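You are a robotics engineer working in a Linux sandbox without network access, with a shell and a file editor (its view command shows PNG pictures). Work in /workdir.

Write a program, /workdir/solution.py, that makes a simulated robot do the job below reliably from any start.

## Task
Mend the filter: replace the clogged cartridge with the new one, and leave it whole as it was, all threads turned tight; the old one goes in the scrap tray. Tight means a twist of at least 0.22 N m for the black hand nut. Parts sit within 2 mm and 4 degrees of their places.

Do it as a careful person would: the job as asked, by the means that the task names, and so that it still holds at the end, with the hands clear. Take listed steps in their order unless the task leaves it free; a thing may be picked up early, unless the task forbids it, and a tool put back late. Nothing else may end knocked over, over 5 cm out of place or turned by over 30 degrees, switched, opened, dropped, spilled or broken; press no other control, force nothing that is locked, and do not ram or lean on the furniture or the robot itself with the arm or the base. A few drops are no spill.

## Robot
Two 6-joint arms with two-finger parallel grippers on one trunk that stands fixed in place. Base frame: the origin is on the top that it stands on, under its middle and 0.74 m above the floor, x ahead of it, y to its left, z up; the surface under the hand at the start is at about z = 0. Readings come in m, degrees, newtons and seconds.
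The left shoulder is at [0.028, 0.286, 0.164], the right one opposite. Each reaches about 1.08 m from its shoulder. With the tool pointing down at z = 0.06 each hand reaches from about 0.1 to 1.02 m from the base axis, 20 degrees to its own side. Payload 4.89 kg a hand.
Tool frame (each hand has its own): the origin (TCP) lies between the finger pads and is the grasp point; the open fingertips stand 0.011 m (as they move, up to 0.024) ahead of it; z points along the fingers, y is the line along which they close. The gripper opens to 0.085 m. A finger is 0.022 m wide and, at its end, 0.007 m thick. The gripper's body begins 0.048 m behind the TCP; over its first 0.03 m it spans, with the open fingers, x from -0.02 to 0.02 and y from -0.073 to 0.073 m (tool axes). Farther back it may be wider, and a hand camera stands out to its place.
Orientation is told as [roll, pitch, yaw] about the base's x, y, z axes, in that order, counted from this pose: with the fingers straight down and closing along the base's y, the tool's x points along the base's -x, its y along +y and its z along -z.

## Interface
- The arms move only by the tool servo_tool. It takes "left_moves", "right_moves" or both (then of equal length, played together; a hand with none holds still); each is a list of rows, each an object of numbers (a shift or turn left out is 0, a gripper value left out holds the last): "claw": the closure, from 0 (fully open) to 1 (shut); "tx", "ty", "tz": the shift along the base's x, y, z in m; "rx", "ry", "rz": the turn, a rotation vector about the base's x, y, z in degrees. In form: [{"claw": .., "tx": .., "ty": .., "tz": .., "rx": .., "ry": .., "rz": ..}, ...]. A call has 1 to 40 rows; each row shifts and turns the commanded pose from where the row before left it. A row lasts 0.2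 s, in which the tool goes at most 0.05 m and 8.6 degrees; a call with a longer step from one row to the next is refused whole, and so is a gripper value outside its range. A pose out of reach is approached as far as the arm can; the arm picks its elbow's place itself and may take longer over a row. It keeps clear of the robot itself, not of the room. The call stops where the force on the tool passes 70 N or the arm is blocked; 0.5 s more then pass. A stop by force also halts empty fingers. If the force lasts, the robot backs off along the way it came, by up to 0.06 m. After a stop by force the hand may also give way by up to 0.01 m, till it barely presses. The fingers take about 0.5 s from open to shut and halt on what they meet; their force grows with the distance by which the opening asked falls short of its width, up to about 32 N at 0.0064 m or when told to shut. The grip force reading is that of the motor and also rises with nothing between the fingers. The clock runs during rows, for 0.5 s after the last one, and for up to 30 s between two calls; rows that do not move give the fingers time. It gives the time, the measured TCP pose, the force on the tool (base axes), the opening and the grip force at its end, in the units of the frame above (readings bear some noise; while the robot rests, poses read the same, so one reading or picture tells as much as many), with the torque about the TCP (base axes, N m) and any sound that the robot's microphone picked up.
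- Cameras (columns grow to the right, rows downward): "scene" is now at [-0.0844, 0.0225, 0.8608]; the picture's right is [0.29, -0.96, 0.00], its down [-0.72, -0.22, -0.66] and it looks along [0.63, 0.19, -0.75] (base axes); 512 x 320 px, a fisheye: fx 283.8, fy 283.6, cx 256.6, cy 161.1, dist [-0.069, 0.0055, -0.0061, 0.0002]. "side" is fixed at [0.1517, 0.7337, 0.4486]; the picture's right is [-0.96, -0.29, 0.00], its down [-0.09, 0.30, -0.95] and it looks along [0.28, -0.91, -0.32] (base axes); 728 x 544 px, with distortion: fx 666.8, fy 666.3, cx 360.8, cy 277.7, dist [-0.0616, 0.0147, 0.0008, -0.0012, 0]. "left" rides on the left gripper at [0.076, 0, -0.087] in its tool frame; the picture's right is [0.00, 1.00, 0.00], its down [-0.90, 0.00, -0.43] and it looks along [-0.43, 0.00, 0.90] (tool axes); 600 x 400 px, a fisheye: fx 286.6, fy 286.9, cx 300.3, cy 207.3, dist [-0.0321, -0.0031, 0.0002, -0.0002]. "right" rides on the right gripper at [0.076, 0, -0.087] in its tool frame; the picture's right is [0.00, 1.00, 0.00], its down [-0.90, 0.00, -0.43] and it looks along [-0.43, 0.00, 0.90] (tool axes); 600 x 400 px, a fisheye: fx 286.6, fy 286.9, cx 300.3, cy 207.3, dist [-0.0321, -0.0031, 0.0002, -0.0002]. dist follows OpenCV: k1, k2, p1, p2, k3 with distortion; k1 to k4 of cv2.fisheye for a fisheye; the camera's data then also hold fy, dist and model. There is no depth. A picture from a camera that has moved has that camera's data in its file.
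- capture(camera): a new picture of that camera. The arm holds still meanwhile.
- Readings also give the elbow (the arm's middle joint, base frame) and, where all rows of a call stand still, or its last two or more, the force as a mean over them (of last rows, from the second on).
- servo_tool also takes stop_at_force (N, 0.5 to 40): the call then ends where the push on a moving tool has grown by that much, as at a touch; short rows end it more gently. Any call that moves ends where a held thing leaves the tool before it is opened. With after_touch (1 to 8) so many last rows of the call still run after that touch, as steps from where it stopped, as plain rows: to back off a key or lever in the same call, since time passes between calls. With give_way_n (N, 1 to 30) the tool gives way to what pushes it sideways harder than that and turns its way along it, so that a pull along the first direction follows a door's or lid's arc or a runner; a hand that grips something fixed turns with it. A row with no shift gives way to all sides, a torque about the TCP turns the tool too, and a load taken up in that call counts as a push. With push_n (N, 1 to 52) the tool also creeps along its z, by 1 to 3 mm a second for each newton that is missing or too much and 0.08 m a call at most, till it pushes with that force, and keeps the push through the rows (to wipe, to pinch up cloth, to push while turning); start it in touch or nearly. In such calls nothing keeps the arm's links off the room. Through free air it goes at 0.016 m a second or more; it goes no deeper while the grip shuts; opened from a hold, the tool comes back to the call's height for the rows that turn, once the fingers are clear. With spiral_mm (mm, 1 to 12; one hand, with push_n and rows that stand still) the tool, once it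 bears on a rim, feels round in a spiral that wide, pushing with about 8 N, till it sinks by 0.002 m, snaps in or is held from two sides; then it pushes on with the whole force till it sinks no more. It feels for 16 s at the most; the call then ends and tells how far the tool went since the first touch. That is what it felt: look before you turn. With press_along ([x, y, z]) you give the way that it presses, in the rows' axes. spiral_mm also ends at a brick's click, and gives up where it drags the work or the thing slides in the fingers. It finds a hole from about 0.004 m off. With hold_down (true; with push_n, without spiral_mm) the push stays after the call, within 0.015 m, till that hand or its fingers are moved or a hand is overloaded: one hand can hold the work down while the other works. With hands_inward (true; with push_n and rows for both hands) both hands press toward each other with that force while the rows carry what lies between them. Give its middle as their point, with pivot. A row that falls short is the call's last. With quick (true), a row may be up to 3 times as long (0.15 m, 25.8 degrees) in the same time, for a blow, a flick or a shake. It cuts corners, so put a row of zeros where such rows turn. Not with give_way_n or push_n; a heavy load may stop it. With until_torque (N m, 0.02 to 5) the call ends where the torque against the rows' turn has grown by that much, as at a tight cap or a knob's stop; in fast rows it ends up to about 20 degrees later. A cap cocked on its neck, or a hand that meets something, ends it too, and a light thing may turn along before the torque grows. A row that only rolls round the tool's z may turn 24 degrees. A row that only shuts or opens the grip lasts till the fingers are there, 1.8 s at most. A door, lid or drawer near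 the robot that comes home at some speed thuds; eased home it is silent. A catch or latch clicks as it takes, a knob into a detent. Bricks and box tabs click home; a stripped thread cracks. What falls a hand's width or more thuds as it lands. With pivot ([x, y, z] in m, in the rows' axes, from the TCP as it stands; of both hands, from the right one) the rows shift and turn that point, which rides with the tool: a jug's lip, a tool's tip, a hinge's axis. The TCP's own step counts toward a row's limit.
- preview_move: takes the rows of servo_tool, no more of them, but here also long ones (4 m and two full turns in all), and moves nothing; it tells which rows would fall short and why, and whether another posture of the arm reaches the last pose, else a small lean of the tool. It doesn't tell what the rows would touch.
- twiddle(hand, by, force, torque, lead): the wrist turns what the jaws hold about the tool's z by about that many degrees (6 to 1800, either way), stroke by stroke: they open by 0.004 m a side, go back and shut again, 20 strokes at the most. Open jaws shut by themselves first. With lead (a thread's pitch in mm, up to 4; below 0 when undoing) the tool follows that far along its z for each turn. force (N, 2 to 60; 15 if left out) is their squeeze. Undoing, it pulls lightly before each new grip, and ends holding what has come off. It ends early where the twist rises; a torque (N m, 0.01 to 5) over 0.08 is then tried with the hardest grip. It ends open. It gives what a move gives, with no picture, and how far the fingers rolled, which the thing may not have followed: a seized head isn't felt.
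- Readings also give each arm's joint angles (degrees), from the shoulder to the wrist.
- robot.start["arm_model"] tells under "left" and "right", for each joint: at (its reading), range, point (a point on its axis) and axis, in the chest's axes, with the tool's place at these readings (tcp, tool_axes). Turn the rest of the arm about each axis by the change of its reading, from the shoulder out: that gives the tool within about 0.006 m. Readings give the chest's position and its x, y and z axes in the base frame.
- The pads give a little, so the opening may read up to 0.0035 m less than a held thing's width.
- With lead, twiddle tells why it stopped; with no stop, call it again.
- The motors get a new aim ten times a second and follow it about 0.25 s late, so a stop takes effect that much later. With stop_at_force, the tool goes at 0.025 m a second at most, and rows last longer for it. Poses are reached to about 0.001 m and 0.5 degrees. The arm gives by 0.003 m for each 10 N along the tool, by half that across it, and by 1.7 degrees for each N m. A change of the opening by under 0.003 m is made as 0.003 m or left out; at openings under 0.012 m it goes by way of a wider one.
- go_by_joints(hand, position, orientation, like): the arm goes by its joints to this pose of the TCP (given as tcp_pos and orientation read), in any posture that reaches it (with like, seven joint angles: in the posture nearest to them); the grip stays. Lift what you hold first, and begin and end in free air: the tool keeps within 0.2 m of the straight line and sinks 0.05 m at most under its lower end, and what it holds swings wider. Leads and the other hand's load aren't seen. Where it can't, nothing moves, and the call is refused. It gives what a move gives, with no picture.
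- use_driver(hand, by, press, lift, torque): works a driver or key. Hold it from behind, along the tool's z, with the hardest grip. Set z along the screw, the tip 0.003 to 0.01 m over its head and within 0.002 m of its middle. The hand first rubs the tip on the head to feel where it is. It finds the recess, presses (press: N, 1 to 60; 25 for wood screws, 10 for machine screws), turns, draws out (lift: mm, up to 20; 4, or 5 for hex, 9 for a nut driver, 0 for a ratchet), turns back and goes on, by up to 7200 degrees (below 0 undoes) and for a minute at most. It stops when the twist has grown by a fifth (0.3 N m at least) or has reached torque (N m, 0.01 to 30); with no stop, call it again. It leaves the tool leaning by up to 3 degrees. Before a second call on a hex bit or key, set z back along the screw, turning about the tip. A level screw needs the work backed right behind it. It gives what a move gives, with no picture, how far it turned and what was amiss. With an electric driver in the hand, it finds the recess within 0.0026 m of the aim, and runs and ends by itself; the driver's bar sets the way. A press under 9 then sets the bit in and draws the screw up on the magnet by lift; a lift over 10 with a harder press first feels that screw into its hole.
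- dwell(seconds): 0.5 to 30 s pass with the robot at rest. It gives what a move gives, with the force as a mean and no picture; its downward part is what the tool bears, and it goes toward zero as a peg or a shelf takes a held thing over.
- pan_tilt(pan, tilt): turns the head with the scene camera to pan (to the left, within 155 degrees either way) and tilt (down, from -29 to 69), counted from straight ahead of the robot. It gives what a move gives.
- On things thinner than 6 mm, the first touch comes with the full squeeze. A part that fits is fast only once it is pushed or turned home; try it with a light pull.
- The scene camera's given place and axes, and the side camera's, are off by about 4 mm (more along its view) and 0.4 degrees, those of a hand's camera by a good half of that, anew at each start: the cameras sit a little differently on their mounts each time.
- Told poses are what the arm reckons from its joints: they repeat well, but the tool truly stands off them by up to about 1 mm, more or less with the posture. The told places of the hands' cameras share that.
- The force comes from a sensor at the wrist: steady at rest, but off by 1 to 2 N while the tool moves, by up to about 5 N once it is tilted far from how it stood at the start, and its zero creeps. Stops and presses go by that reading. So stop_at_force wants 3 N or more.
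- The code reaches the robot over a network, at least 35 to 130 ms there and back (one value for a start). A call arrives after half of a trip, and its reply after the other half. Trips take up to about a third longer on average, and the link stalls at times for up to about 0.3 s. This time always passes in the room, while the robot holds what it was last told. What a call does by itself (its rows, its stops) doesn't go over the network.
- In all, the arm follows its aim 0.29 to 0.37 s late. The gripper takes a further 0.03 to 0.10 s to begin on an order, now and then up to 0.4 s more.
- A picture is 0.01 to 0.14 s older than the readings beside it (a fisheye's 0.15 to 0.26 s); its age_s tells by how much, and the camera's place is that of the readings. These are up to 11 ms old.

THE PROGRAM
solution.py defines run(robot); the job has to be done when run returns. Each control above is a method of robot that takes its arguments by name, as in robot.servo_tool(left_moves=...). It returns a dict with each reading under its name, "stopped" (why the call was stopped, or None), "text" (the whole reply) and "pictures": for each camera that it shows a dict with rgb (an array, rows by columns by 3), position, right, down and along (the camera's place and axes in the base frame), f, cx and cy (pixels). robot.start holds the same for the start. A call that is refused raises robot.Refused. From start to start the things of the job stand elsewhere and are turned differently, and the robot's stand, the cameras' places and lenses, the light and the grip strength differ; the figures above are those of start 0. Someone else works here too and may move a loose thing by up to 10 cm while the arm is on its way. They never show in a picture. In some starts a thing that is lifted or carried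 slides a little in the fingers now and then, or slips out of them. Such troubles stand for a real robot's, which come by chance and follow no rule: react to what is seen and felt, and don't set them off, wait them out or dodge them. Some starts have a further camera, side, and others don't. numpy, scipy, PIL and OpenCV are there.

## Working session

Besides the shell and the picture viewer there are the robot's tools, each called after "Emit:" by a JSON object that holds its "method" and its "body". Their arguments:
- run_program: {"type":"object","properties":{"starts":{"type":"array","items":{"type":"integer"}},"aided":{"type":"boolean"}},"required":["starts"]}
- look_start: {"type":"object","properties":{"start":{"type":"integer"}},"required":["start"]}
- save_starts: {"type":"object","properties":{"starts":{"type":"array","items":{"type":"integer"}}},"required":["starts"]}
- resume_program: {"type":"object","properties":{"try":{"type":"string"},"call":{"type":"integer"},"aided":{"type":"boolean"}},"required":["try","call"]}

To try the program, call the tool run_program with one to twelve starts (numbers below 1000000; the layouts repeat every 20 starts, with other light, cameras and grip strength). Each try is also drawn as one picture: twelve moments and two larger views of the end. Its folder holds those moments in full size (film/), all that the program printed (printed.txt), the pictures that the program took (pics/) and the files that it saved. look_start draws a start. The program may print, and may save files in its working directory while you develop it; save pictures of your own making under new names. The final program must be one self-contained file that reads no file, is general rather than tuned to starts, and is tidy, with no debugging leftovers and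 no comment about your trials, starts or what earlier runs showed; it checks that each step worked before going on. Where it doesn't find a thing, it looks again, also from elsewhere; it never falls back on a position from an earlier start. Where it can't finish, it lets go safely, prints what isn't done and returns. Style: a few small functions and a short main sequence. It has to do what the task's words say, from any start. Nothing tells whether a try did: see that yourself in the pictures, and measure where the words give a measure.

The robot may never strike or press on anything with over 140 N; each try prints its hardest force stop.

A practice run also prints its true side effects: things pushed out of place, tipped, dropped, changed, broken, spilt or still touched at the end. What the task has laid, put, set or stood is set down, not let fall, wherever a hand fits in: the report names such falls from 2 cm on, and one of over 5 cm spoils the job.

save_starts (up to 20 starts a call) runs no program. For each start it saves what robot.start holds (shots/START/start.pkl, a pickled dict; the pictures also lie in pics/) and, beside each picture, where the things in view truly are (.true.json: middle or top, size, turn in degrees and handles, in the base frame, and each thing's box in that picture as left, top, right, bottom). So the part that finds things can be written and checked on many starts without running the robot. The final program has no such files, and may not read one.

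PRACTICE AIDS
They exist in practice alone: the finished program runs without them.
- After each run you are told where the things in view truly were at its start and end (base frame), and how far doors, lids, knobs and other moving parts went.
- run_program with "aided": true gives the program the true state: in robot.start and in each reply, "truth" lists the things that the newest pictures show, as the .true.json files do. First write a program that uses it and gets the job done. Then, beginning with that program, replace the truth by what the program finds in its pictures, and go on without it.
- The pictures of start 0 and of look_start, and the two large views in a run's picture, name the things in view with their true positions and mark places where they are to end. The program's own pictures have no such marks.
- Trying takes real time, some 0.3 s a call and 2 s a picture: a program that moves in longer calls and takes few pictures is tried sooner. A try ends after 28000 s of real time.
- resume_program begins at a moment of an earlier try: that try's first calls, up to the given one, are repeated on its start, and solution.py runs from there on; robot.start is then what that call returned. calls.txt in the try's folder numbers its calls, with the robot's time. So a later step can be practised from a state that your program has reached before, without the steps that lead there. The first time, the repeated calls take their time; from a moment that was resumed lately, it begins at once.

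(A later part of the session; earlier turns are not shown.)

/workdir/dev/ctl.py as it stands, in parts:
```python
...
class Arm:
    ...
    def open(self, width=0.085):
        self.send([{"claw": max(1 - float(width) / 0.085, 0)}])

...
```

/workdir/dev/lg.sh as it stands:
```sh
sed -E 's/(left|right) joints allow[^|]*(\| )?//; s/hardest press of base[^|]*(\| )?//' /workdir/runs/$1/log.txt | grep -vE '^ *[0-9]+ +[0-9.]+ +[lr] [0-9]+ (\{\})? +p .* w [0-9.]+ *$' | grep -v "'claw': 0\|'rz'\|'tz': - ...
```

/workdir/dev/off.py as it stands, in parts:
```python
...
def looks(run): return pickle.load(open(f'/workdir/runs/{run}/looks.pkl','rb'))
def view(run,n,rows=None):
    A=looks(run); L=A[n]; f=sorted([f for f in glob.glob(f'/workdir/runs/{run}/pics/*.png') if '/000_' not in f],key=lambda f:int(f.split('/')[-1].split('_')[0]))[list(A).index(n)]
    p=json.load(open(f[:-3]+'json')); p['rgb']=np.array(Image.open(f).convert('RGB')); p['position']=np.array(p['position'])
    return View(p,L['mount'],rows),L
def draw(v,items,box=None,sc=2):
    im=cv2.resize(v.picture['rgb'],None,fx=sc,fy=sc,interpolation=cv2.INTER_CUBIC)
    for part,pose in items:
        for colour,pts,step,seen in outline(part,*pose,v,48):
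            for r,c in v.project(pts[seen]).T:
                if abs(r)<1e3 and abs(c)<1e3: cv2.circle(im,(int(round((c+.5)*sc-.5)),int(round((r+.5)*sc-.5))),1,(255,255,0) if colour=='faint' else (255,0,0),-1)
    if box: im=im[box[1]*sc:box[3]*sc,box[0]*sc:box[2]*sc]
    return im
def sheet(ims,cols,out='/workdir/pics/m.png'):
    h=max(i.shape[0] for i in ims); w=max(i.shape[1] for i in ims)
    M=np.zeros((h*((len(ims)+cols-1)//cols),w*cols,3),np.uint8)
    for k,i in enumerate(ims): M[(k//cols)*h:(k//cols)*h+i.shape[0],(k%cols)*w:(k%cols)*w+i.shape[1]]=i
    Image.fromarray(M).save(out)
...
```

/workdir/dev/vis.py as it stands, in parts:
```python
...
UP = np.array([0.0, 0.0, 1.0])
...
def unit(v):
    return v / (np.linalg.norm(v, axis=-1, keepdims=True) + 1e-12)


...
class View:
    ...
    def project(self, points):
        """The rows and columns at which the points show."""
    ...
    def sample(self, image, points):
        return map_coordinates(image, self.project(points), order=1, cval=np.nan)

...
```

```bash
cd /workdir && sh dev/lg.sh 032_start158 | awk '/DROP clogged/{f=1} f' | grep -v "match" | cut -c1-220 | head -150
```

```text
 263 508.4 DROP clogged cartridge [201.4 -96.8 279.2]
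 264 509.3 !! Trouble('the clogged cartridge slipped out of the fingers') [201.4 -96.9 279.2 -0.1 -0.2 32.4] 
 264 509.3 > recover
 268 514.9 > scrap clogged cartridge
 268 514.9 > find_tray
 272 518.9 patch 1.1214883720930233 (334.0, -244.0) [0.333, -0.243, 0.015]
 272 518.9 > stand_up clogged cartridge
 272 518.9 > locate clogged cartridge
 272 518.9 > survey
 278 527.2 search clogged cartridge 1 6.6s
 282 540.1 > take_up clogged cartridge
 285 551.9 r 24 saf6 p [ 269.1 -126.2 77.9] [-0.1, 0.0, 9.6] F [-0.3, 0.1, 0.0] w 0.058 
 289 557.3 r 10 saf6 p [ 271.1 -126.9 32.3] [0.3, -0.2, 9.6] F [-0.7, -0.2, 0.1] w 0.058 
 292 560.1 r 1 {'claw': 1} p [ 271.1 -126.9 32.1] [0.3, -0.2, 9.6] F [-0.7, -0.3, 0.0] w 0.0405 
 294 562.9 > set_down clogged cartridge
 321 562.9 preview: (row 16: joint 6 at its end (1 is at the shoulder); short by 0.001 m a
   ... 4 previews
 338 576.2 r 27 saf6 p [140.5 140.2 61.8] [0.0, -0.2, 29.9] F [-0.2, -0.3, -0.3] w 0.0405 
 340 577.1 hold clogged cartridge [0.9, 0.88, 0.6, 0.16, 0.11, 0.99, 0.99, 0.76, 0.25, 0.15] [ -0.2 0.0 -12.1] [57.3 -0.0] -> [ -0.5 -1.5 -13.0] [57.3 -0.7] | [140.9 138.7 49.0] ax (29, 0) ERR [ 0.9 -1.3 -1.0] tilt 90
 342 581.8 r 15 saf4 p [140.1 141.4 32.3] [0.3, -0.5, 30.4] F [0.1, 0.0, 0.8] w 0.0405 TOUCH
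 345 585.3 > locate clogged cartridge
 346 586.2 r 29 p [139.5 140.9 89.0] [-0.1, -0.8, 30.4] F [-0.4, -0.3, -0.3] w 0.0853 right hand out of reach, approached as far as the arm can: row 1 (row 1: the arm would meet the other arm; short by 0.012 m and 0.0 de
 349 587.0 preview: (row 1: the arm would meet the other arm; short by 0.053 m and 0.0 deg
   ... 2 previews
 351 587.0 > take_up clogged cartridge
 354 591.7 r 3 saf6 p [140.4 140.3 79.1] [0.0, -0.1, 29.9] F [-0.6, -0.4, 0.5] w 0.0584 
 358 597.2 r 10 saf6 p [140.7 140.3 31.0] [0.0, -0.2, 30.0] F [-0.7, -0.1, 0.4] w 0.0584 
 361 600.0 r 1 {'claw': 1} p [140.7 140.3 31.0] [0.1, -0.2, 30.0] F [-0.3, 0.1, 0.0] w 0.0405 
 363 602.4 r 2 saf4 p [142.4 136.1 60.3] [0.1, -0.2, 30.0] F [-0.6, 0.1, -0.9] w 0.0405 
 364 603.7 > set_down clogged cartridge
 391 603.7 preview: (row 15: joint 6 at its end (1 is at the shoulder); short by 0.001 m a
   ... 5 previews
 409 611.2 r 9 saf6 p [140.2 140.2 63.1] [0.1, -0.2, 30.0] F [-0.8, 0.0, -0.3] w 0.0405 
 411 612.1 hold clogged cartridge [0.85, 0.86, 0.32, 0.3, 0.13, 1.0, 0.99, 0.71, 0.29, 0.5] [ -0.4 0.0 -11.9] [57.3 -0.0] -> [ -0.1 -1.4 -12.1] [57.3 -0.8] | [140.9 139.0 50.8] ax (29, 0) ERR [ 0.9 -1.0 -1.2] tilt 90
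 413 616.7 r 15 saf4 p [139.5 141.1 31.0] [0.1, -0.4, 30.0] F [-0.5, 0.0, 0.7] w 0.0405 TOUCH
 416 620.2 > locate clogged cartridge
 417 621.1 r 29 p [139.3 140.9 90.0] [0.2, -0.5, 30.0] F [-0.5, 0.0, -0.3] w 0.0853 right hand out of reach, approached as far as the arm can: row 1 (row 1: the arm would meet the other arm; short by 0.011 m and 0.0 degr
 420 622.0 preview: (row 1: the arm would meet the other arm; short by 0.054 m and 0.0 deg
   ... 2 previews
 422 622.0 > take_up clogged cartridge
 425 626.5 r 3 saf6 p [140.6 139.0 79.3] [-0.1, 0.0, 29.0] F [-0.4, -0.1, 0.4] w 0.0584 
 429 631.9 r 10 saf6 p [141.2 141.1 31.4] [0.0, -0.3, 29.1] F [-0.5, -0.3, 0.7] w 0.0584 
 432 634.8 r 1 {'claw': 1} p [141.2 141.0 31.4] [0.0, -0.3, 29.1] F [-0.5, 0.1, 0.3] w 0.0405 
 434 637.3 r 3 saf4 p [143.3 136.3 61.2] [0.0, -0.3, 29.1] F [-0.7, 0.3, -0.7] w 0.0405 
 435 638.8 > set_down clogged cartridge
 462 638.8 preview: (row 15: joint 6 at its end (1 is at the shoulder); short by 0.001 m a
   ... 5 previews
 480 646.2 r 9 saf6 p [141.5 140.4 64.6] [0.0, -0.3, 30.2] F [-0.6, -0.1, -0.8] w 0.0405 
 482 647.1 hold clogged cartridge [0.97, 0.95, 0.38, 0.31, 0.12, 0.99, 0.98, 0.74, 0.22, 0.49] [ -1.5 -0.0 -12.5] [57.3 0.0] -> [ -1.4 -1.2 -12.4] [57.3 0.0] | [140.8 138.7 52.2] ax (30, 0) ERR [ 0.8 -1.3 -1.8] tilt 90
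 484 651.8 r 14 saf4 p [140.7 141.9 31.5] [0.3, -0.6, 29.7] F [0.1, 0.6, 0.7] w 0.0405 TOUCH
 487 655.3 > locate clogged cartridge
 488 656.2 r 29 p [140.2 141.3 89.3] [0.2, -0.4, 30.2] F [-0.6, -0.1, -0.6] w 0.0853 right hand out of reach, approached as far as the arm can: row 1 (row 1: the arm would meet the other arm; short by 0.012 m and 0.0 deg
 491 657.0 preview: (row 1: the arm would meet the other arm; short by 0.053 m and 0.0 deg
   ... 2 previews
 493 657.0 > take_up clogged cartridge
 496 661.5 r 3 saf6 p [140.2 139.0 78.4] [-0.1, 0.0, 28.9] F [-0.5, 0.1, -0.1] w 0.0584 
 500 667.0 r 10 saf6 p [140.0 139.3 31.8] [-0.1, -0.1, 29.4] F [-0.7, 0.0, 0.2] w 0.0584 
 503 669.8 r 1 {'claw': 1} p [139.9 139.3 31.8] [0.1, 0.2, 29.4] F [-0.4, 0.1, -0.1] w 0.0407 
 505 672.2 r 2 saf4 p [142.4 135.3 62.2] [0.1, 0.1, 29.4] F [-0.2, 0.5, -0.9] w 0.0407 
 506 673.7 > set_down clogged cartridge
 533 673.7 preview: (row 15: joint 6 at its end (1 is at the shoulder); short by 0.001 m a
   ... 4 previews
 550 681.1 r 9 saf6 p [139.8 140.1 64.1] [-0.1, -0.5, 29.9] F [-0.5, -0.3, -0.4] w 0.0407 
 552 682.0 hold clogged cartridge [0.86, 0.84, 0.34, 0.17, 0.11, 0.99, 0.99, 0.79, 0.21, 0.34] [ 0.5 0.0 -12.9] [57.3 -0.0] -> [ 0.5 -1.4 -12.2] [57.3 -0.7] | [140.9 139.1 52.0] ax (29, 1) ERR [ 0.9 -0.9 -1.0] tilt 89
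 554 686.8 r 14 saf4 p [138.8 140.5 31.4] [0.1, 0.3, 29.9] F [-0.3, -0.1, 0.4] w 0.0407 TOUCH
 557 690.5 > locate clogged cartridge
 558 691.4 r 29 p [139.2 141.1 89.9] [0.1, 0.2, 30.4] F [-0.8, -0.1, -0.3] w 0.0848 right hand out of reach, approached as far as the arm can: row 1 (row 1: the arm would meet the other arm; short by 0.011 m and 0.0 degr
 561 692.2 preview: (row 1: the arm would meet the other arm; short by 0.054 m and 0.0 deg
   ... 2 previews
 563 692.2 > take_up clogged cartridge
 566 697.2 r 3 saf6 p [139.5 140.4 79.4] [-0.3, 0.0, 29.4] F [-0.6, -0.4, 0.3] w 0.058 
 570 702.8 r 10 saf6 p [139.1 139.7 32.4] [0.4, -0.2, 29.4] F [-0.6, 0.0, 0.6] w 0.058 
 573 705.8 r 1 {'claw': 1} p [139.1 139.6 32.4] [0.4, -0.2, 29.4] F [-0.7, -0.6, 0.6] w 0.0405 
 575 708.1 r 2 saf4 p [141.6 135.8 62.8] [0.4, -0.1, 29.3] F [-0.9, 0.0, -1.3] w 0.0405 
 576 709.4 > set_down clogged cartridge
 603 709.4 preview: (row 15: joint 6 at its end (1 is at the shoulder); short by 0.001 m a
   ... 4 previews
 620 716.7 r 9 saf6 p [139.4 140.0 63.3] [-0.1, -0.4, 29.9] F [-0.6, -0.2, -0.2] w 0.0405 
 622 717.6 hold clogged cartridge [0.94, 0.95, 0.78, 0.16, 0.11, 0.98, 0.98, 0.77, 0.24, 0.29] [ 0.2 -0.0 -12.6] [57.3 -0.0] -> [ 0.4 -1.2 -13.6] [57.3 -0.0] | [140.4 139.2 49.8] ax (30, 0) ERR [ 1.4 -0.8 -1.2] tilt 90
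 624 722.3 r 14 saf4 p [139.0 140.2 32.4] [0.0, -0.2, 29.9] F [-0.7, 0.1, 0.3] w 0.0405 TOUCH
 627 726.1 > locate clogged cartridge
 628 727.0 r 29 p [139.3 141.0 92.8] [0.0, -0.3, 29.9] F [-0.6, 0.0, -0.5] w 0.0853 right hand out of reach, approached as far as the arm can: row 1 (row 1: the arm would meet the other arm; short by 0.009 m and 0.0 degr
 631 727.9 preview: (row 1: the arm would meet the other arm; short by 0.053 m and 0.0 deg
   ... 2 previews
 633 727.9 > take_up clogged cartridge
 636 732.5 r 3 saf6 p [139.6 139.2 79.2] [-0.3, 0.2, 29.4] F [-0.7, 0.3, 0.3] w 0.0584 
 640 738.0 r 10 saf6 p [139.7 139.4 32.6] [0.3, 0.0, 29.4] F [-0.5, 0.0, 0.2] w 0.0584 
 643 740.2 r 1 {'claw': 1} p [139.6 139.4 32.4] [-0.3, 0.1, 29.4] F [-0.6, -0.5, 0.5] w 0.0405 
 645 742.6 r 2 saf4 p [141.1 135.3 62.7] [-0.2, 0.1, 29.4] F [-0.4, 0.1, -0.4] w 0.0405 
 646 744.1 > set_down clogged cartridge
 673 744.1 preview: (row 15: joint 6 at its end (1 is at the shoulder); short by 0.001 m a
   ... 4 previews
 690 751.4 r 9 saf6 p [139.4 140.3 63.7] [0.0, -0.3, 29.9] F [-1.0, -0.2, -0.3] w 0.0405 
 692 752.2 hold clogged cartridge [0.97, 0.95, 0.94, 0.17, 0.11, 0.98, 0.98, 0.73, 0.18, 0.6] [ 0.5 0.0 -12.5] [57.3 -0.0] -> [ 0.2 -1.2 -13.3] [57.3 0.0] | [140.3 139.3 50.5] ax (30, 0) ERR [ 1.3 -0.7 -1.5] tilt 90
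 694 756.9 r 14 saf4 p [138.4 140.8 32.2] [0.1, 0.2, 29.9] F [-1.1, -0.8, 0.7] w 0.0405 TOUCH
 697 760.5 > locate clogged cartridge
 698 761.4 r 29 p [138.4 141.0 89.3] [0.1, 0.2, 29.9] F [-0.6, 0.2, -0.4] w 0.0853 right hand out of reach, approached as far as the arm can: row 1 (row 1: the arm would meet the other arm; short by 0.012 m and 0.0 degre
 701 762.3 preview: (row 1: the arm would meet the other arm; short by 0.054 m and 0.0 deg
   ... 2 previews
 703 762.3 > take_up clogged cartridge
 706 766.6 r 2 saf6 p [139.3 140.3 79.5] [0.1, 0.2, 29.8] F [-0.8, -0.2, 0.4] w 0.0584 
 710 772.0 r 10 saf6 p [138.3 141.1 31.6] [-0.3, -0.1, 29.4] F [-0.7, 0.0, 0.5] w 0.0584 
 713 774.9 r 1 {'claw': 1} p [138.3 141.1 31.7] [-0.3, -0.1, 29.4] F [-0.7, 0.1, 0.5] w 0.0405 
 715 777.5 r 3 saf4 p [141.1 135.0 61.8] [-0.3, -0.1, 29.4] F [-0.9, 0.1, -0.7] w 0.0405 
 716 778.8 > set_down clogged cartridge
 743 778.8 preview: (row 15: joint 6 at its end (1 is at the shoulder); short by 0.001 m a
   ... 4 previews
 760 786.1 r 9 saf6 p [139.4 140.0 62.6] [0.0, -0.6, 30.0] F [-0.8, 0.1, 0.1] w 0.0405 
 762 787.0 hold clogged cartridge [0.98, 0.98, 0.39, 0.17, 0.11, 0.99, 0.99, 0.81, 0.26, 0.28] [ 0.2 -0.0 -11.9] [57.3 -0.0] -> [ 0.1 -0.9 -12.5] [57.3 -0.0] | [140.0 139.4 50.4] ax (30, 0) ERR [ 1.0 -0.6 -1.6] tilt 90
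 764 791.6 r 14 saf4 p [139.3 140.2 31.4] [-0.2, -0.2, 30.0] F [-0.5, 0.0, 0.6] w 0.0405 TOUCH
 767 795.3 > locate clogged cartridge
 768 796.1 r 29 p [139.3 140.0 94.2] [-0.2, -0.2, 29.5] F [-0.6, -0.5, -0.1] w 0.0853 right hand out of reach, approached as far as the arm can: row 1 (row 1: the arm would meet the other arm; short by 0.006 m and 0.0 de
 771 797.0 preview: (row 1: the arm would meet the other arm; short by 0.052 m and 0.0 deg
   ... 2 previews
 773 797.0 > take_up clogged cartridge
 776 801.8 r 4 saf6 p [139.8 138.7 79.2] [0.2, 0.1, 30.0] F [-0.6, 0.0, 0.6] w 0.0584 
 780 807.3 r 10 saf6 p [139.7 138.8 32.0] [-0.1, -0.2, 29.6] F [-0.5, -0.1, 0.8] w 0.0584 
 783 809.6 r 1 {'claw': 1} p [139.6 138.7 32.1] [-0.1, -0.2, 29.6] F [-0.3, 0.1, 1.4] w 0.0405 
 785 812.0 r 2 saf4 p [141.4 134.7 62.2] [-0.1, -0.2, 29.6] F [-0.8, 0.0, -0.5] w 0.0405 
 786 813.5 > set_down clogged cartridge
 789 813.5 preview: (row 15: joint 6 at its end (1 is at the shoulder); short by 0.001 m a
   ... 6 previews
 830 820.8 r 9 saf6 p [139.4 140.0 64.4] [-0.1, -0.2, 30.1] F [-0.7, -0.1, 0.2] w 0.0405 
 832 821.6 hold clogged cartridge [0.92, 0.95, 0.31, 0.13, 0.12, 0.95, 0.98, 0.6, 0.24, 0.28] [ 0.5 -0.0 -13.1] [57.3 0.0] -> [ 0.0 -0.8 -13.0] [57.3 0.0] | [139.9 139.2 51.5] ax (30, 0) ERR [ 0.9 -0.8 -1.5] tilt 90
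 834 826.5 r 14 saf4 p [139.4 140.7 32.0] [0.4, -0.3, 30.1] F [-0.2, -0.1, 0.6] w 0.0405 TOUCH
 837 829.9 !! Trouble('the clogged cartridge does not stand') [139.5 140.1 76.8 0.4 -0.3 30.1] 
 837 829.9 > recover
 839 832.1 r 4 p [139.4 140.2 99.3] [0.4, -0.3, 30.1] F [-0.7, -0.2, 0.1] w 0.0853 right hand out of reach, approached as far as the arm can: row 3 (row 3: the arm would meet the other arm; short by 0.011 m and 0.0 degre
 840 833.0 > scrap clogged cartridge
 840 833.0 > find_tray
 841 833.0 preview: (row 1: the arm would meet the other arm; short by 0.099 m and 0.0 deg
   ... 9 previews
 849 833.0 !! Trouble('the scrap tray is nowhere to be seen') [139.4 140.2 99.2 0.4 -0.3 30.1] 
 849 833.0 > recover
 851 835.3 r 4 p [139.4 140.2 99.2] [0.4, -0.3, 30.1] F [-0.7, 0.0, 0.1] w 0.0853 right hand out of reach, approached as far as the arm can: row 1 (row 1: the arm would meet the other arm; short by 0.011 m and 0.0 degree
 852 836.2 > scrap clogged cartridge
 852 836.2 > find_tray
 853 836.2 preview: (row 1: the arm would meet the other arm; short by 0.099 m and 0.0 deg
   ... 9 previews
 861 836.2 !! Trouble('the scrap tray is nowhere to be seen') [139.4 140.2 99.2 0.4 -0.3 30.1] 
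 861 836.2 > recover
 863 838.5 r 4 p [139.4 140.2 99.2] [0.4, -0.3, 30.1] F [-0.7, -0.3, 0.1] w 0.0853 right hand out of reach, approached as far as the arm can: row 1 (row 1: the arm would meet the other arm; short by 0.011 m and 0.0 degre
 864 839.4 > scrap clogged cartridge
 864 839.4 > find_tray
 865 839.4 preview: (row 1: the arm would meet the other arm; short by 0.099 m and 0.0 deg
   ... 9 previews
 873 839.4 !! Trouble('the scrap tray is nowhere to be seen') [139.4 140.2 99.2 0.4 -0.3 30.1] 
 873 839.4 > recover
 875 841.7 r 4 p [139.4 140.2 99.2] [0.4, -0.3, 30.1] F [-0.6, -0.3, 0.2] w 0.0853 right hand out of reach, approached as far as the arm can: row 1 (row 1: the arm would meet the other arm; short by 0.011 m and 0.0 degre
 876 842.6 > scrap clogged cartridge
```

View /workdir/runs/032_start158/film.png

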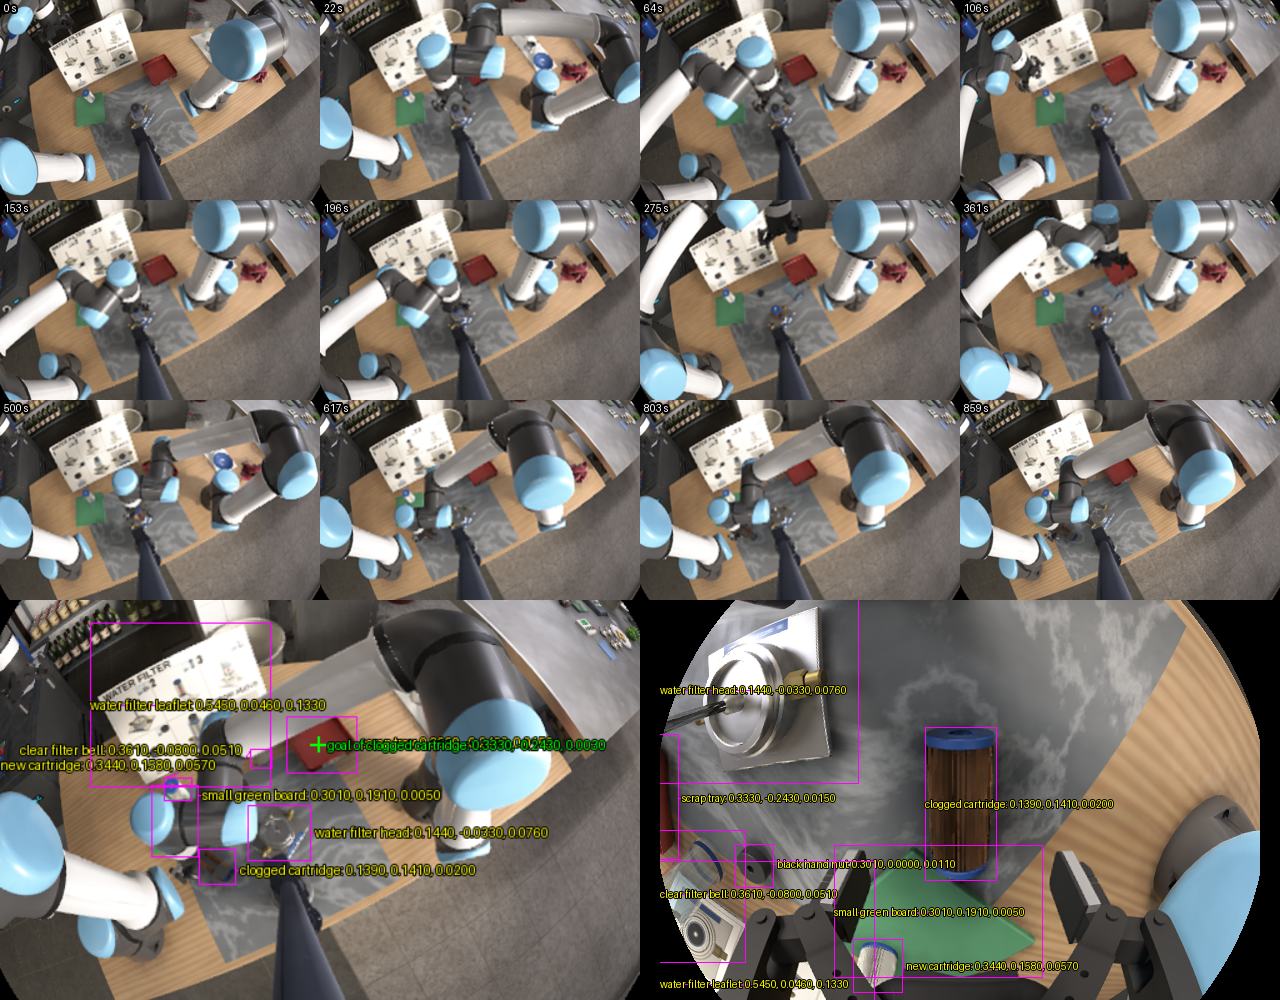

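```bash
cd /workdir && cat runs/032_start149/printed.txt; sh dev/lg.sh 032_start149 | awk '/DROP clogged/{f=1} f' | cut -c1-220 | head -130
```

```text
DROP bell
Setback: the bell slipped out of the fingers.
DROP clogged cartridge
Setback: the clogged cartridge slipped out of the fingers.
Setback: the clogged cartridge is no longer under the hand.
Setback: the clogged cartridge is no longer under the hand.
Setback: the left hand fell short of its aim.
Setback: the left hand fell short of its aim.
Setback: the clogged cartridge is out of reach.
Setback: the clogged cartridge is out of reach.
Setback: the clogged cartridge is out of reach.
Setback: the clogged cartridge is out of reach.
Setback: the clogged cartridge is out of reach.
Not done: put the clogged cartridge in the scrap tray; fit the new cartridge; put the bell back; screw the nut on; turn the nut tight; make sure that the clogged cartridge is still in the tray.
 260 479.5 DROP clogged cartridge [252.0 -20.0 281.3]
 261 480.4 !! Trouble('the clogged cartridge slipped out of the fingers') [252.0 -20.0 281.3 -0.1 0.1 -12.7] 
 261 480.4 > recover
 265 486.3 > scrap clogged cartridge
 265 486.3 > find_tray
 269 490.3 patch 1.1259534883720932 (310.9189147949219, -200.48651123046875) [0.312, -0.2, 0.015]
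 269 490.3 > stand_up clogged cartridge
 269 490.3 > locate clogged cartridge
 269 490.3 > survey
 275 498.8 match clogged cartridge 0.00 [258.7 -39.2 49.6] ERR [ 6.7 -18.2 -37.4] tilt 0
 275 498.8 match clogged cartridge 0.00 [ 27.1 -86.9 50.9] ERR [-224.9 -65.9 -36.1] tilt 0
 275 498.8 match clogged cartridge 0.00 [ 20.1 -264.1 51.0] ERR [-231.9 -243.1 -36.0] tilt 0
 275 498.8 match clogged cartridge 0.00 [28.6 89.5 51.0] ERR [-223.4 110.5 -36.0] tilt 0
 275 498.8 match clogged cartridge 0.00 [154.0 28.3 16.2] ax (164, -2) ERR [-98.0 49.3 -70.8] tilt 0
 275 498.8 match clogged cartridge 0.00 [154.9 32.7 17.4] ax (-15, 2) ERR [-97.1 53.7 -69.6] tilt 0
 275 498.8 match clogged cartridge 0.00 [157.1 41.6 17.4] ax (166, -2) ERR [-94.9 62.6 -69.6] tilt 0
 275 498.8 match clogged cartridge 0.00 [339.3 209.1 27.8] ax (69, 2) ERR [ 87.3 230.1 -59.2] tilt 0
 275 498.8 match clogged cartridge 0.00 [386.6 180.7 39.9] ax (169, 27) ERR [134.6 201.7 -47.1] tilt 0
 275 498.8 match clogged cartridge 0.00 [344.4 266.9 38.9] ax (-87, 22) ERR [ 92.4 287.9 -48.1] tilt 0
 275 498.8 match clogged cartridge 0.00 [387.3 197.5 36.6] ax (-169, 28) ERR [135.3 218.5 -50.4] tilt 0
 275 498.8 match clogged cartridge 0.00 [365.1 255.6 44.4] ax (-119, 22) ERR [113.1 276.6 -42.6] tilt 0
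 275 498.8 search clogged cartridge 0 5.7s
 275 498.8 match clogged cartridge 0.00 [251.7 -22.0 86.1] ERR [-0.3 -1.0 -0.9] tilt 0
 275 498.8 match clogged cartridge 0.00 [264.6 3.2 85.7] ERR [12.6 24.2 -1.3] tilt 0
 275 498.8 match clogged cartridge 0.00 [240.1 -47.2 86.1] ERR [-11.9 -26.2 -0.9] tilt 0
 275 498.8 match clogged cartridge 0.00 [257.5 -49.4 86.6] ERR [ 5.5 -28.4 -0.4] tilt 0
 275 498.8 match clogged cartridge 0.00 [238.0 7.9 57.3] ax (178, 3) ERR [-14.0 28.9 -29.7] tilt 0
 275 498.8 match clogged cartridge 0.00 [236.6 4.6 59.0] ax (0, -3) ERR [-15.4 25.6 -28.0] tilt 0
 275 498.8 match clogged cartridge 0.00 [239.3 28.9 62.4] ax (165, -1) ERR [-12.7 49.9 -24.6] tilt 0
 275 498.8 match clogged cartridge 0.00 [235.9 -32.0 66.9] ax (147, -1) ERR [-16.1 -11.0 -20.1] tilt 0
 275 498.8 match clogged cartridge 0.00 [236.5 -16.0 74.1] ax (-3, 29) ERR [-15.5 5.0 -12.9] tilt 0
 275 498.8 match clogged cartridge 0.00 [287.0 18.0 77.4] ax (-135, 30) ERR [35.0 39.0 -9.6] tilt 0
 275 498.8 match clogged cartridge 0.00 [298.7 -51.5 73.0] ax (163, 28) ERR [ 46.7 -30.5 -14.0] tilt 0
 275 498.8 match clogged cartridge 0.00 [263.1 32.2 74.8] ax (-97, 28) ERR [ 11.1 53.2 -12.2] tilt 0
 275 498.8 search clogged cartridge 0 1.5s
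 275 498.8 > survey
 281 514.3 match clogged cartridge 0.44 [243.3 -32.2 56.4] ERR [ -8.7 -11.2 -30.6] tilt 0
 281 514.3 match clogged cartridge 0.00 [ 146.4 -449.8 51.0] ERR [-105.6 -428.8 -36.0] tilt 0
 281 514.3 match clogged cartridge 0.00 [153.0 284.1 51.5] ERR [-99.0 305.1 -35.5] tilt 0
 281 514.3 match clogged cartridge 0.00 [ 159.1 -288.6 51.0] ERR [ -92.9 -267.6 -36.0] tilt 0
 281 514.3 match clogged cartridge 0.00 [189.0 -95.9 28.5] ax (48, 5) ERR [-63.0 -74.9 -58.5] tilt 0
 281 514.3 match clogged cartridge 0.00 [ 204.1 -105.6 28.7] ax (67, 5) ERR [-47.9 -84.6 -58.3] tilt 0
 281 514.3 match clogged cartridge 0.00 [310.9 285.8 26.7] ax (108, -4) ERR [ 58.9 306.8 -60.3] tilt 0
 281 514.3 match clogged cartridge 0.00 [205.4 24.0 23.4] ax (127, -1) ERR [-46.6 45.0 -63.6] tilt 0
 281 514.3 match clogged cartridge 0.00 [213.5 -74.8 41.8] ax (56, 38) ERR [-38.5 -53.8 -45.2] tilt 0
 281 514.3 match clogged cartridge 0.00 [212.0 22.3 41.5] ax (-51, 39) ERR [-40.0 43.3 -45.5] tilt 0
 281 514.3 match clogged cartridge 0.00 [524.7 -37.2 37.8] ax (5, 19) ERR [272.7 -16.2 -49.2] tilt 0
 281 514.3 match clogged cartridge 0.00 [584.8 97.7 40.5] ax (4, 17) ERR [332.8 118.7 -46.5] tilt 0
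 281 514.3 search clogged cartridge 1 4.6s
 284 524.2 match clogged cartridge 0.74 [252.7 -14.6 64.9] ERR [ 0.7 6.4 -22.1] tilt 0
 287 527.8 match clogged cartridge 0.83 [249.7 -17.1 71.7] ERR [ -2.3 3.9 -15.3] tilt 0
 290 531.0 match clogged cartridge 0.79 [250.6 -17.1 72.4] ERR [ -1.4 3.9 -14.6] tilt 0
 291 531.0 > take_up clogged cartridge
 294 543.2 r 14 saf6 p [266.6 -45.8 127.8] [-0.1, 35.1, -60.1] F [1.0, 0.6, 0.9] w 0.058 
 296 544.3 match clogged cartridge 0.00 [251.5 -17.3 59.3] ERR [ -0.5 3.7 -27.7] tilt 0
 296 544.3 !! Trouble('the clogged cartridge is no longer under the hand') [266.6 -45.8 127.9 -0.1 35.0 -60.1] 
 296 544.3 > recover
 299 548.3 > scrap clogged cartridge
 299 548.3 > find_tray
 303 553.3 patch 1.1274418604651162 (310.9189147949219, -200.48651123046875) [0.312, -0.2, 0.015]
 303 553.3 > stand_up clogged cartridge
 303 553.3 > locate clogged cartridge
 303 553.3 > survey
 309 561.8 match clogged cartridge 0.00 [258.5 -39.4 48.9] ERR [ 6.5 -18.4 -38.1] tilt 0
 309 561.8 match clogged cartridge 0.00 [ 20.3 101.9 51.0] ERR [-231.7 122.9 -36.0] tilt 0
 309 561.8 match clogged cartridge 0.00 [26.0 88.0 51.2] ERR [-226.0 109.0 -35.8] tilt 0
 309 561.8 match clogged cartridge 0.00 [ 22.4 257.7 51.0] ERR [-229.6 278.7 -36.0] tilt 0
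 309 561.8 match clogged cartridge 0.00 [152.1 21.4 14.8] ax (165, -2) ERR [-99.9 42.4 -72.2] tilt 0
 309 561.8 match clogged cartridge 0.00 [155.6 35.4 15.2] ax (165, -2) ERR [-96.4 56.4 -71.8] tilt 0
 309 561.8 match clogged cartridge 0.00 [154.9 32.6 16.1] ax (-14, 3) ERR [-97.1 53.6 -70.9] tilt 0
 309 561.8 match clogged cartridge 0.00 [339.8 210.0 27.2] ax (67, 2) ERR [ 87.8 231.0 -59.8] tilt 0
 309 561.8 match clogged cartridge 0.00 [386.3 179.8 39.8] ax (168, 27) ERR [134.3 200.8 -47.2] tilt 0
 309 561.8 match clogged cartridge 0.00 [343.8 266.4 38.9] ax (-86, 22) ERR [ 91.8 287.4 -48.1] tilt 0
 309 561.8 match clogged cartridge 0.00 [386.8 196.9 36.7] ax (-169, 28) ERR [134.8 217.9 -50.3] tilt 0
 309 561.8 match clogged cartridge 0.35 [263.7 -96.3 41.8] ax (89, 29) ERR [ 11.7 -75.3 -45.2] tilt 0
 309 561.8 search clogged cartridge 0 5.6s
 309 561.8 match clogged cartridge 0.00 [251.7 -22.1 85.9] ERR [-0.3 -1.1 -1.1] tilt 0
 309 561.8 match clogged cartridge 0.00 [264.3 3.3 86.0] ERR [12.3 24.3 -1.0] tilt 0
 309 561.8 match clogged cartridge 0.00 [239.7 -47.4 85.4] ERR [-12.3 -26.4 -1.6] tilt 0
 309 561.8 match clogged cartridge 0.00 [231.2 -2.0 83.8] ERR [-20.8 19.0 -3.2] tilt 0
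 309 561.8 match clogged cartridge 0.00 [239.4 0.3 56.2] ax (169, 5) ERR [-12.6 21.3 -30.8] tilt 0
 309 561.8 match clogged cartridge 0.00 [236.5 4.6 59.2] ax (0, -3) ERR [-15.5 25.6 -27.8] tilt 0
 309 561.8 match clogged cartridge 0.00 [238.2 26.1 62.8] ax (165, -1) ERR [-13.8 47.1 -24.2] tilt 0
 309 561.8 match clogged cartridge 0.00 [235.2 -33.8 66.6] ax (149, -1) ERR [-16.8 -12.8 -20.4] tilt 0
 309 561.8 match clogged cartridge 0.00 [237.3 -20.8 76.1] ax (-1, 31) ERR [-14.7 0.2 -10.9] tilt 0
 309 561.8 match clogged cartridge 0.00 [287.9 15.5 76.7] ax (-138, 32) ERR [ 35.9 36.5 -10.3] tilt 0
 309 561.8 match clogged cartridge 0.00 [279.5 28.5 76.4] ax (-118, 25) ERR [ 27.5 49.5 -10.6] tilt 0
 309 561.8 match clogged cartridge 0.00 [236.6 11.3 79.6] ax (154, 21) ERR [-15.4 32.3 -7.4] tilt 0
 309 561.8 search clogged cartridge 0 1.6s
 309 561.8 > survey
 315 577.3 match clogged cartridge 0.44 [243.9 -31.7 57.7] ERR [ -8.1 -10.7 -29.3] tilt 0
 315 577.3 match clogged cartridge 0.00 [ 146.7 -451.8 51.0] ERR [-105.3 -430.8 -36.0] tilt 0
 315 577.3 match clogged cartridge 0.00 [144.1 266.1 51.2] ERR [-107.9 287.1 -35.8] tilt 0
 315 577.3 match clogged cartridge 0.00 [ 202.7 -112.0 51.8] ERR [-49.3 -91.0 -35.2] tilt 0
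 315 577.3 match clogged cartridge 0.00 [189.2 -96.4 28.2] ax (48, 5) ERR [-62.8 -75.4 -58.8] tilt 0
 315 577.3 match clogged cartridge 0.00 [205.1 23.1 22.9] ax (130, -1) ERR [-46.9 44.1 -64.1] tilt 0
 315 577.3 match clogged cartridge 0.00 [ 204.4 -107.8 26.9] ax (69, 3) ERR [-47.6 -86.8 -60.1] tilt 0
 315 577.3 match clogged cartridge 0.00 [320.4 288.0 26.7] ax (97, -3) ERR [ 68.4 309.0 -60.3] tilt 0
 315 577.3 match clogged cartridge 0.00 [214.1 -74.8 42.0] ax (56, 39) ERR [-37.9 -53.8 -45.0] tilt 0
 315 577.3 match clogged cartridge 0.00 [210.8 32.6 38.9] ax (-59, 28) ERR [-41.2 53.6 -48.1] tilt 0
 315 577.3 match clogged cartridge 0.00 [524.4 -36.9 38.9] ax (5, 18) ERR [272.4 -15.9 -48.1] tilt 0
 315 577.3 match clogged cartridge 0.00 [434.1 -52.1 36.0] ax (4, 17) ERR [182.1 -31.1 -51.0] tilt 0
 315 577.3 search clogged cartridge 1 4.6s
 318 587.3 match clogged cartridge 0.81 [252.8 -15.1 67.3] ERR [ 0.8 5.9 -19.7] tilt 0
 321 590.7 match clogged cartridge 0.86 [250.0 -17.3 72.5] ERR [ -2.0 3.7 -14.5] tilt 0
 324 593.9 match clogged cartridge 0.83 [250.9 -17.0 73.2] ERR [ -1.1 4.0 -13.8] tilt 0
 324 593.9 > change_arms
 326 599.2 > take_up clogged cartridge
 329 610.6 l 14 saf6 p [233.9 -45.0 130.3] [-0.3, 35.2, -120.1] F [-0.4, 0.0, 0.8] w 0.0584 
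 331 611.6 match clogged cartridge 0.00 [252.2 -18.0 68.1] ERR [ 0.2 3.0 -18.9] tilt 0
 331 611.6 !! Trouble('the clogged cartridge is no longer under the hand') [ 233.8 -45.0 130.4 -0.3 35.2 -120.2] 
 331 611.6 > recover
 334 615.8 > scrap clogged cartridge
 334 615.8 > change_arms
 335 622.1 > find_tray
 339 626.8 patch 1.1252093023255814 (310.9189147949219, -200.48651123046875) [0.312, -0.2, 0.015]
 339 626.8 > stand_up clogged cartridge
 339 626.8 > locate clogged cartridge
 339 626.8 > survey
 345 635.3 match clogged cartridge 0.00 [258.2 -39.1 49.4] ERR [ 6.2 -18.1 -37.6] tilt 0
 345 635.3 match clogged cartridge 0.00 [23.7 89.8 50.8] ERR [-228.3 110.8 -36.2] tilt 0
 345 635.3 match clogged cartridge 0.00 [ 33.2 -105.1 50.7] ERR [-218.8 -84.1 -36.3] tilt 0
 345 635.3 match clogged cartridge 0.00 [ 21.5 -253.8 51.0] ERR [-230.5 -232.8 -36.0] tilt 0
 345 635.3 match clogged cartridge 0.00 [153.8 28.8 16.1] ax (165, -2) ERR [-98.2 49.8 -70.9] tilt 0
 345 635.3 match clogged cartridge 0.00 [154.9 33.7 17.2] ax (-14, 2) ERR [-97.1 54.7 -69.8] tilt 0
 345 635.3 match clogged cartridge 0.00 [156.8 41.4 16.3] ax (166, -2) ERR [-95.2 62.4 -70.7] tilt 0
 345 635.3 match clogged cartridge 0.00 [340.7 210.2 26.1] ax (69, 2) ERR [ 88.7 231.2 -60.9] tilt 0
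 345 635.3 match clogged cartridge 0.00 [386.1 181.1 40.1] ax (170, 28) ERR [134.1 202.1 -46.9] tilt 0
 345 635.3 match clogged cartridge 0.00 [338.6 259.1 42.0] ax (-82, 26) ERR [ 86.6 280.1 -45.0] tilt 0
 345 635.3 match clogged cartridge 0.00 [386.6 196.8 37.1] ax (-170, 28) ERR [134.6 217.8 -49.9] tilt 0
```

```bash
cd /workdir/dev && python3 -c "
exec(open('off.py').read())
r='032_start149'; A=looks(r); ks=[k for k in A if 270<=k<=296]; print(ks)
ims=[]
for k in ks:
    v,L=view(r,k); 
    pose=(np.array([.252,-.021,.087]),UP)
    front = pose[0] + 0.02 * unit(np.cross(UP, np.cross(v.eye - pose[0], UP)))
    print(k, np.round(v.sample(v.tint['brown'], front + np.outer(np.linspace(-0.03, 0.03, 10), UP)),2).tolist())
    c=v.project(pose[0]).astype(int); x=int(np.clip(c[1]-70,0,460)); y=int(np.clip(c[0]-70,0,260))
    ims.append(draw(v,[],(x,y,x+140,y+140)))
sheet(ims,4)
"
```

```text
[272, 275, 278, 281, 284, 287, 290, 296]
272 [1.2400000095367432, 1.2899999618530273, 1.2999999523162842, 1.3200000524520874, 1.3200000524520874, 1.3200000524520874, 1.309999942779541, 1.2999999523162842, 1.309999942779541, 1.159999966621399]
275 [1.0399999618530273, 1.0299999713897705, 1.0399999618530273, 1.0199999809265137, 1.0099999904632568, 1.0099999904632568, 1.0199999809265137, 1.0099999904632568, 1.0, 0.9900000095367432]
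278 [1.2200000286102295, 1.340000033378601, 1.3600000143051147, 1.3600000143051147, 1.399999976158142, 1.399999976158142, 1.440000057220459, 1.4199999570846558, 1.3899999856948853, 1.3600000143051147]
281 [1.149999976158142, 1.2599999904632568, 1.309999942779541, 1.3200000524520874, 1.3600000143051147, 1.399999976158142, 1.399999976158142, 1.3799999952316284, 1.350000023841858, 1.25]
284 [1.2899999618530273, 1.350000023841858, 1.3600000143051147, 1.350000023841858, 1.309999942779541, 1.309999942779541, 1.340000033378601, 1.3300000429153442, 1.2799999713897705, 1.2799999713897705]
287 [1.1699999570846558, 1.309999942779541, 1.3799999952316284, 1.409999966621399, 1.409999966621399, 1.3899999856948853, 1.4299999475479126, 1.440000057220459, 1.4500000476837158, 1.3300000429153442]
290 [1.1100000143051147, 1.2599999904632568, 1.340000033378601, 1.3700000047683716, 1.3799999952316284, 1.3700000047683716, 1.3600000143051147, 1.3600000143051147, 1.3600000143051147, 1.2599999904632568]
296 [0.6600000262260437, 0.6600000262260437, 0.6600000262260437, 0.6600000262260437, 0.6600000262260437, 0.6600000262260437, 0.6600000262260437, 0.6600000262260437, 0.6600000262260437, 0.6700000166893005]
```

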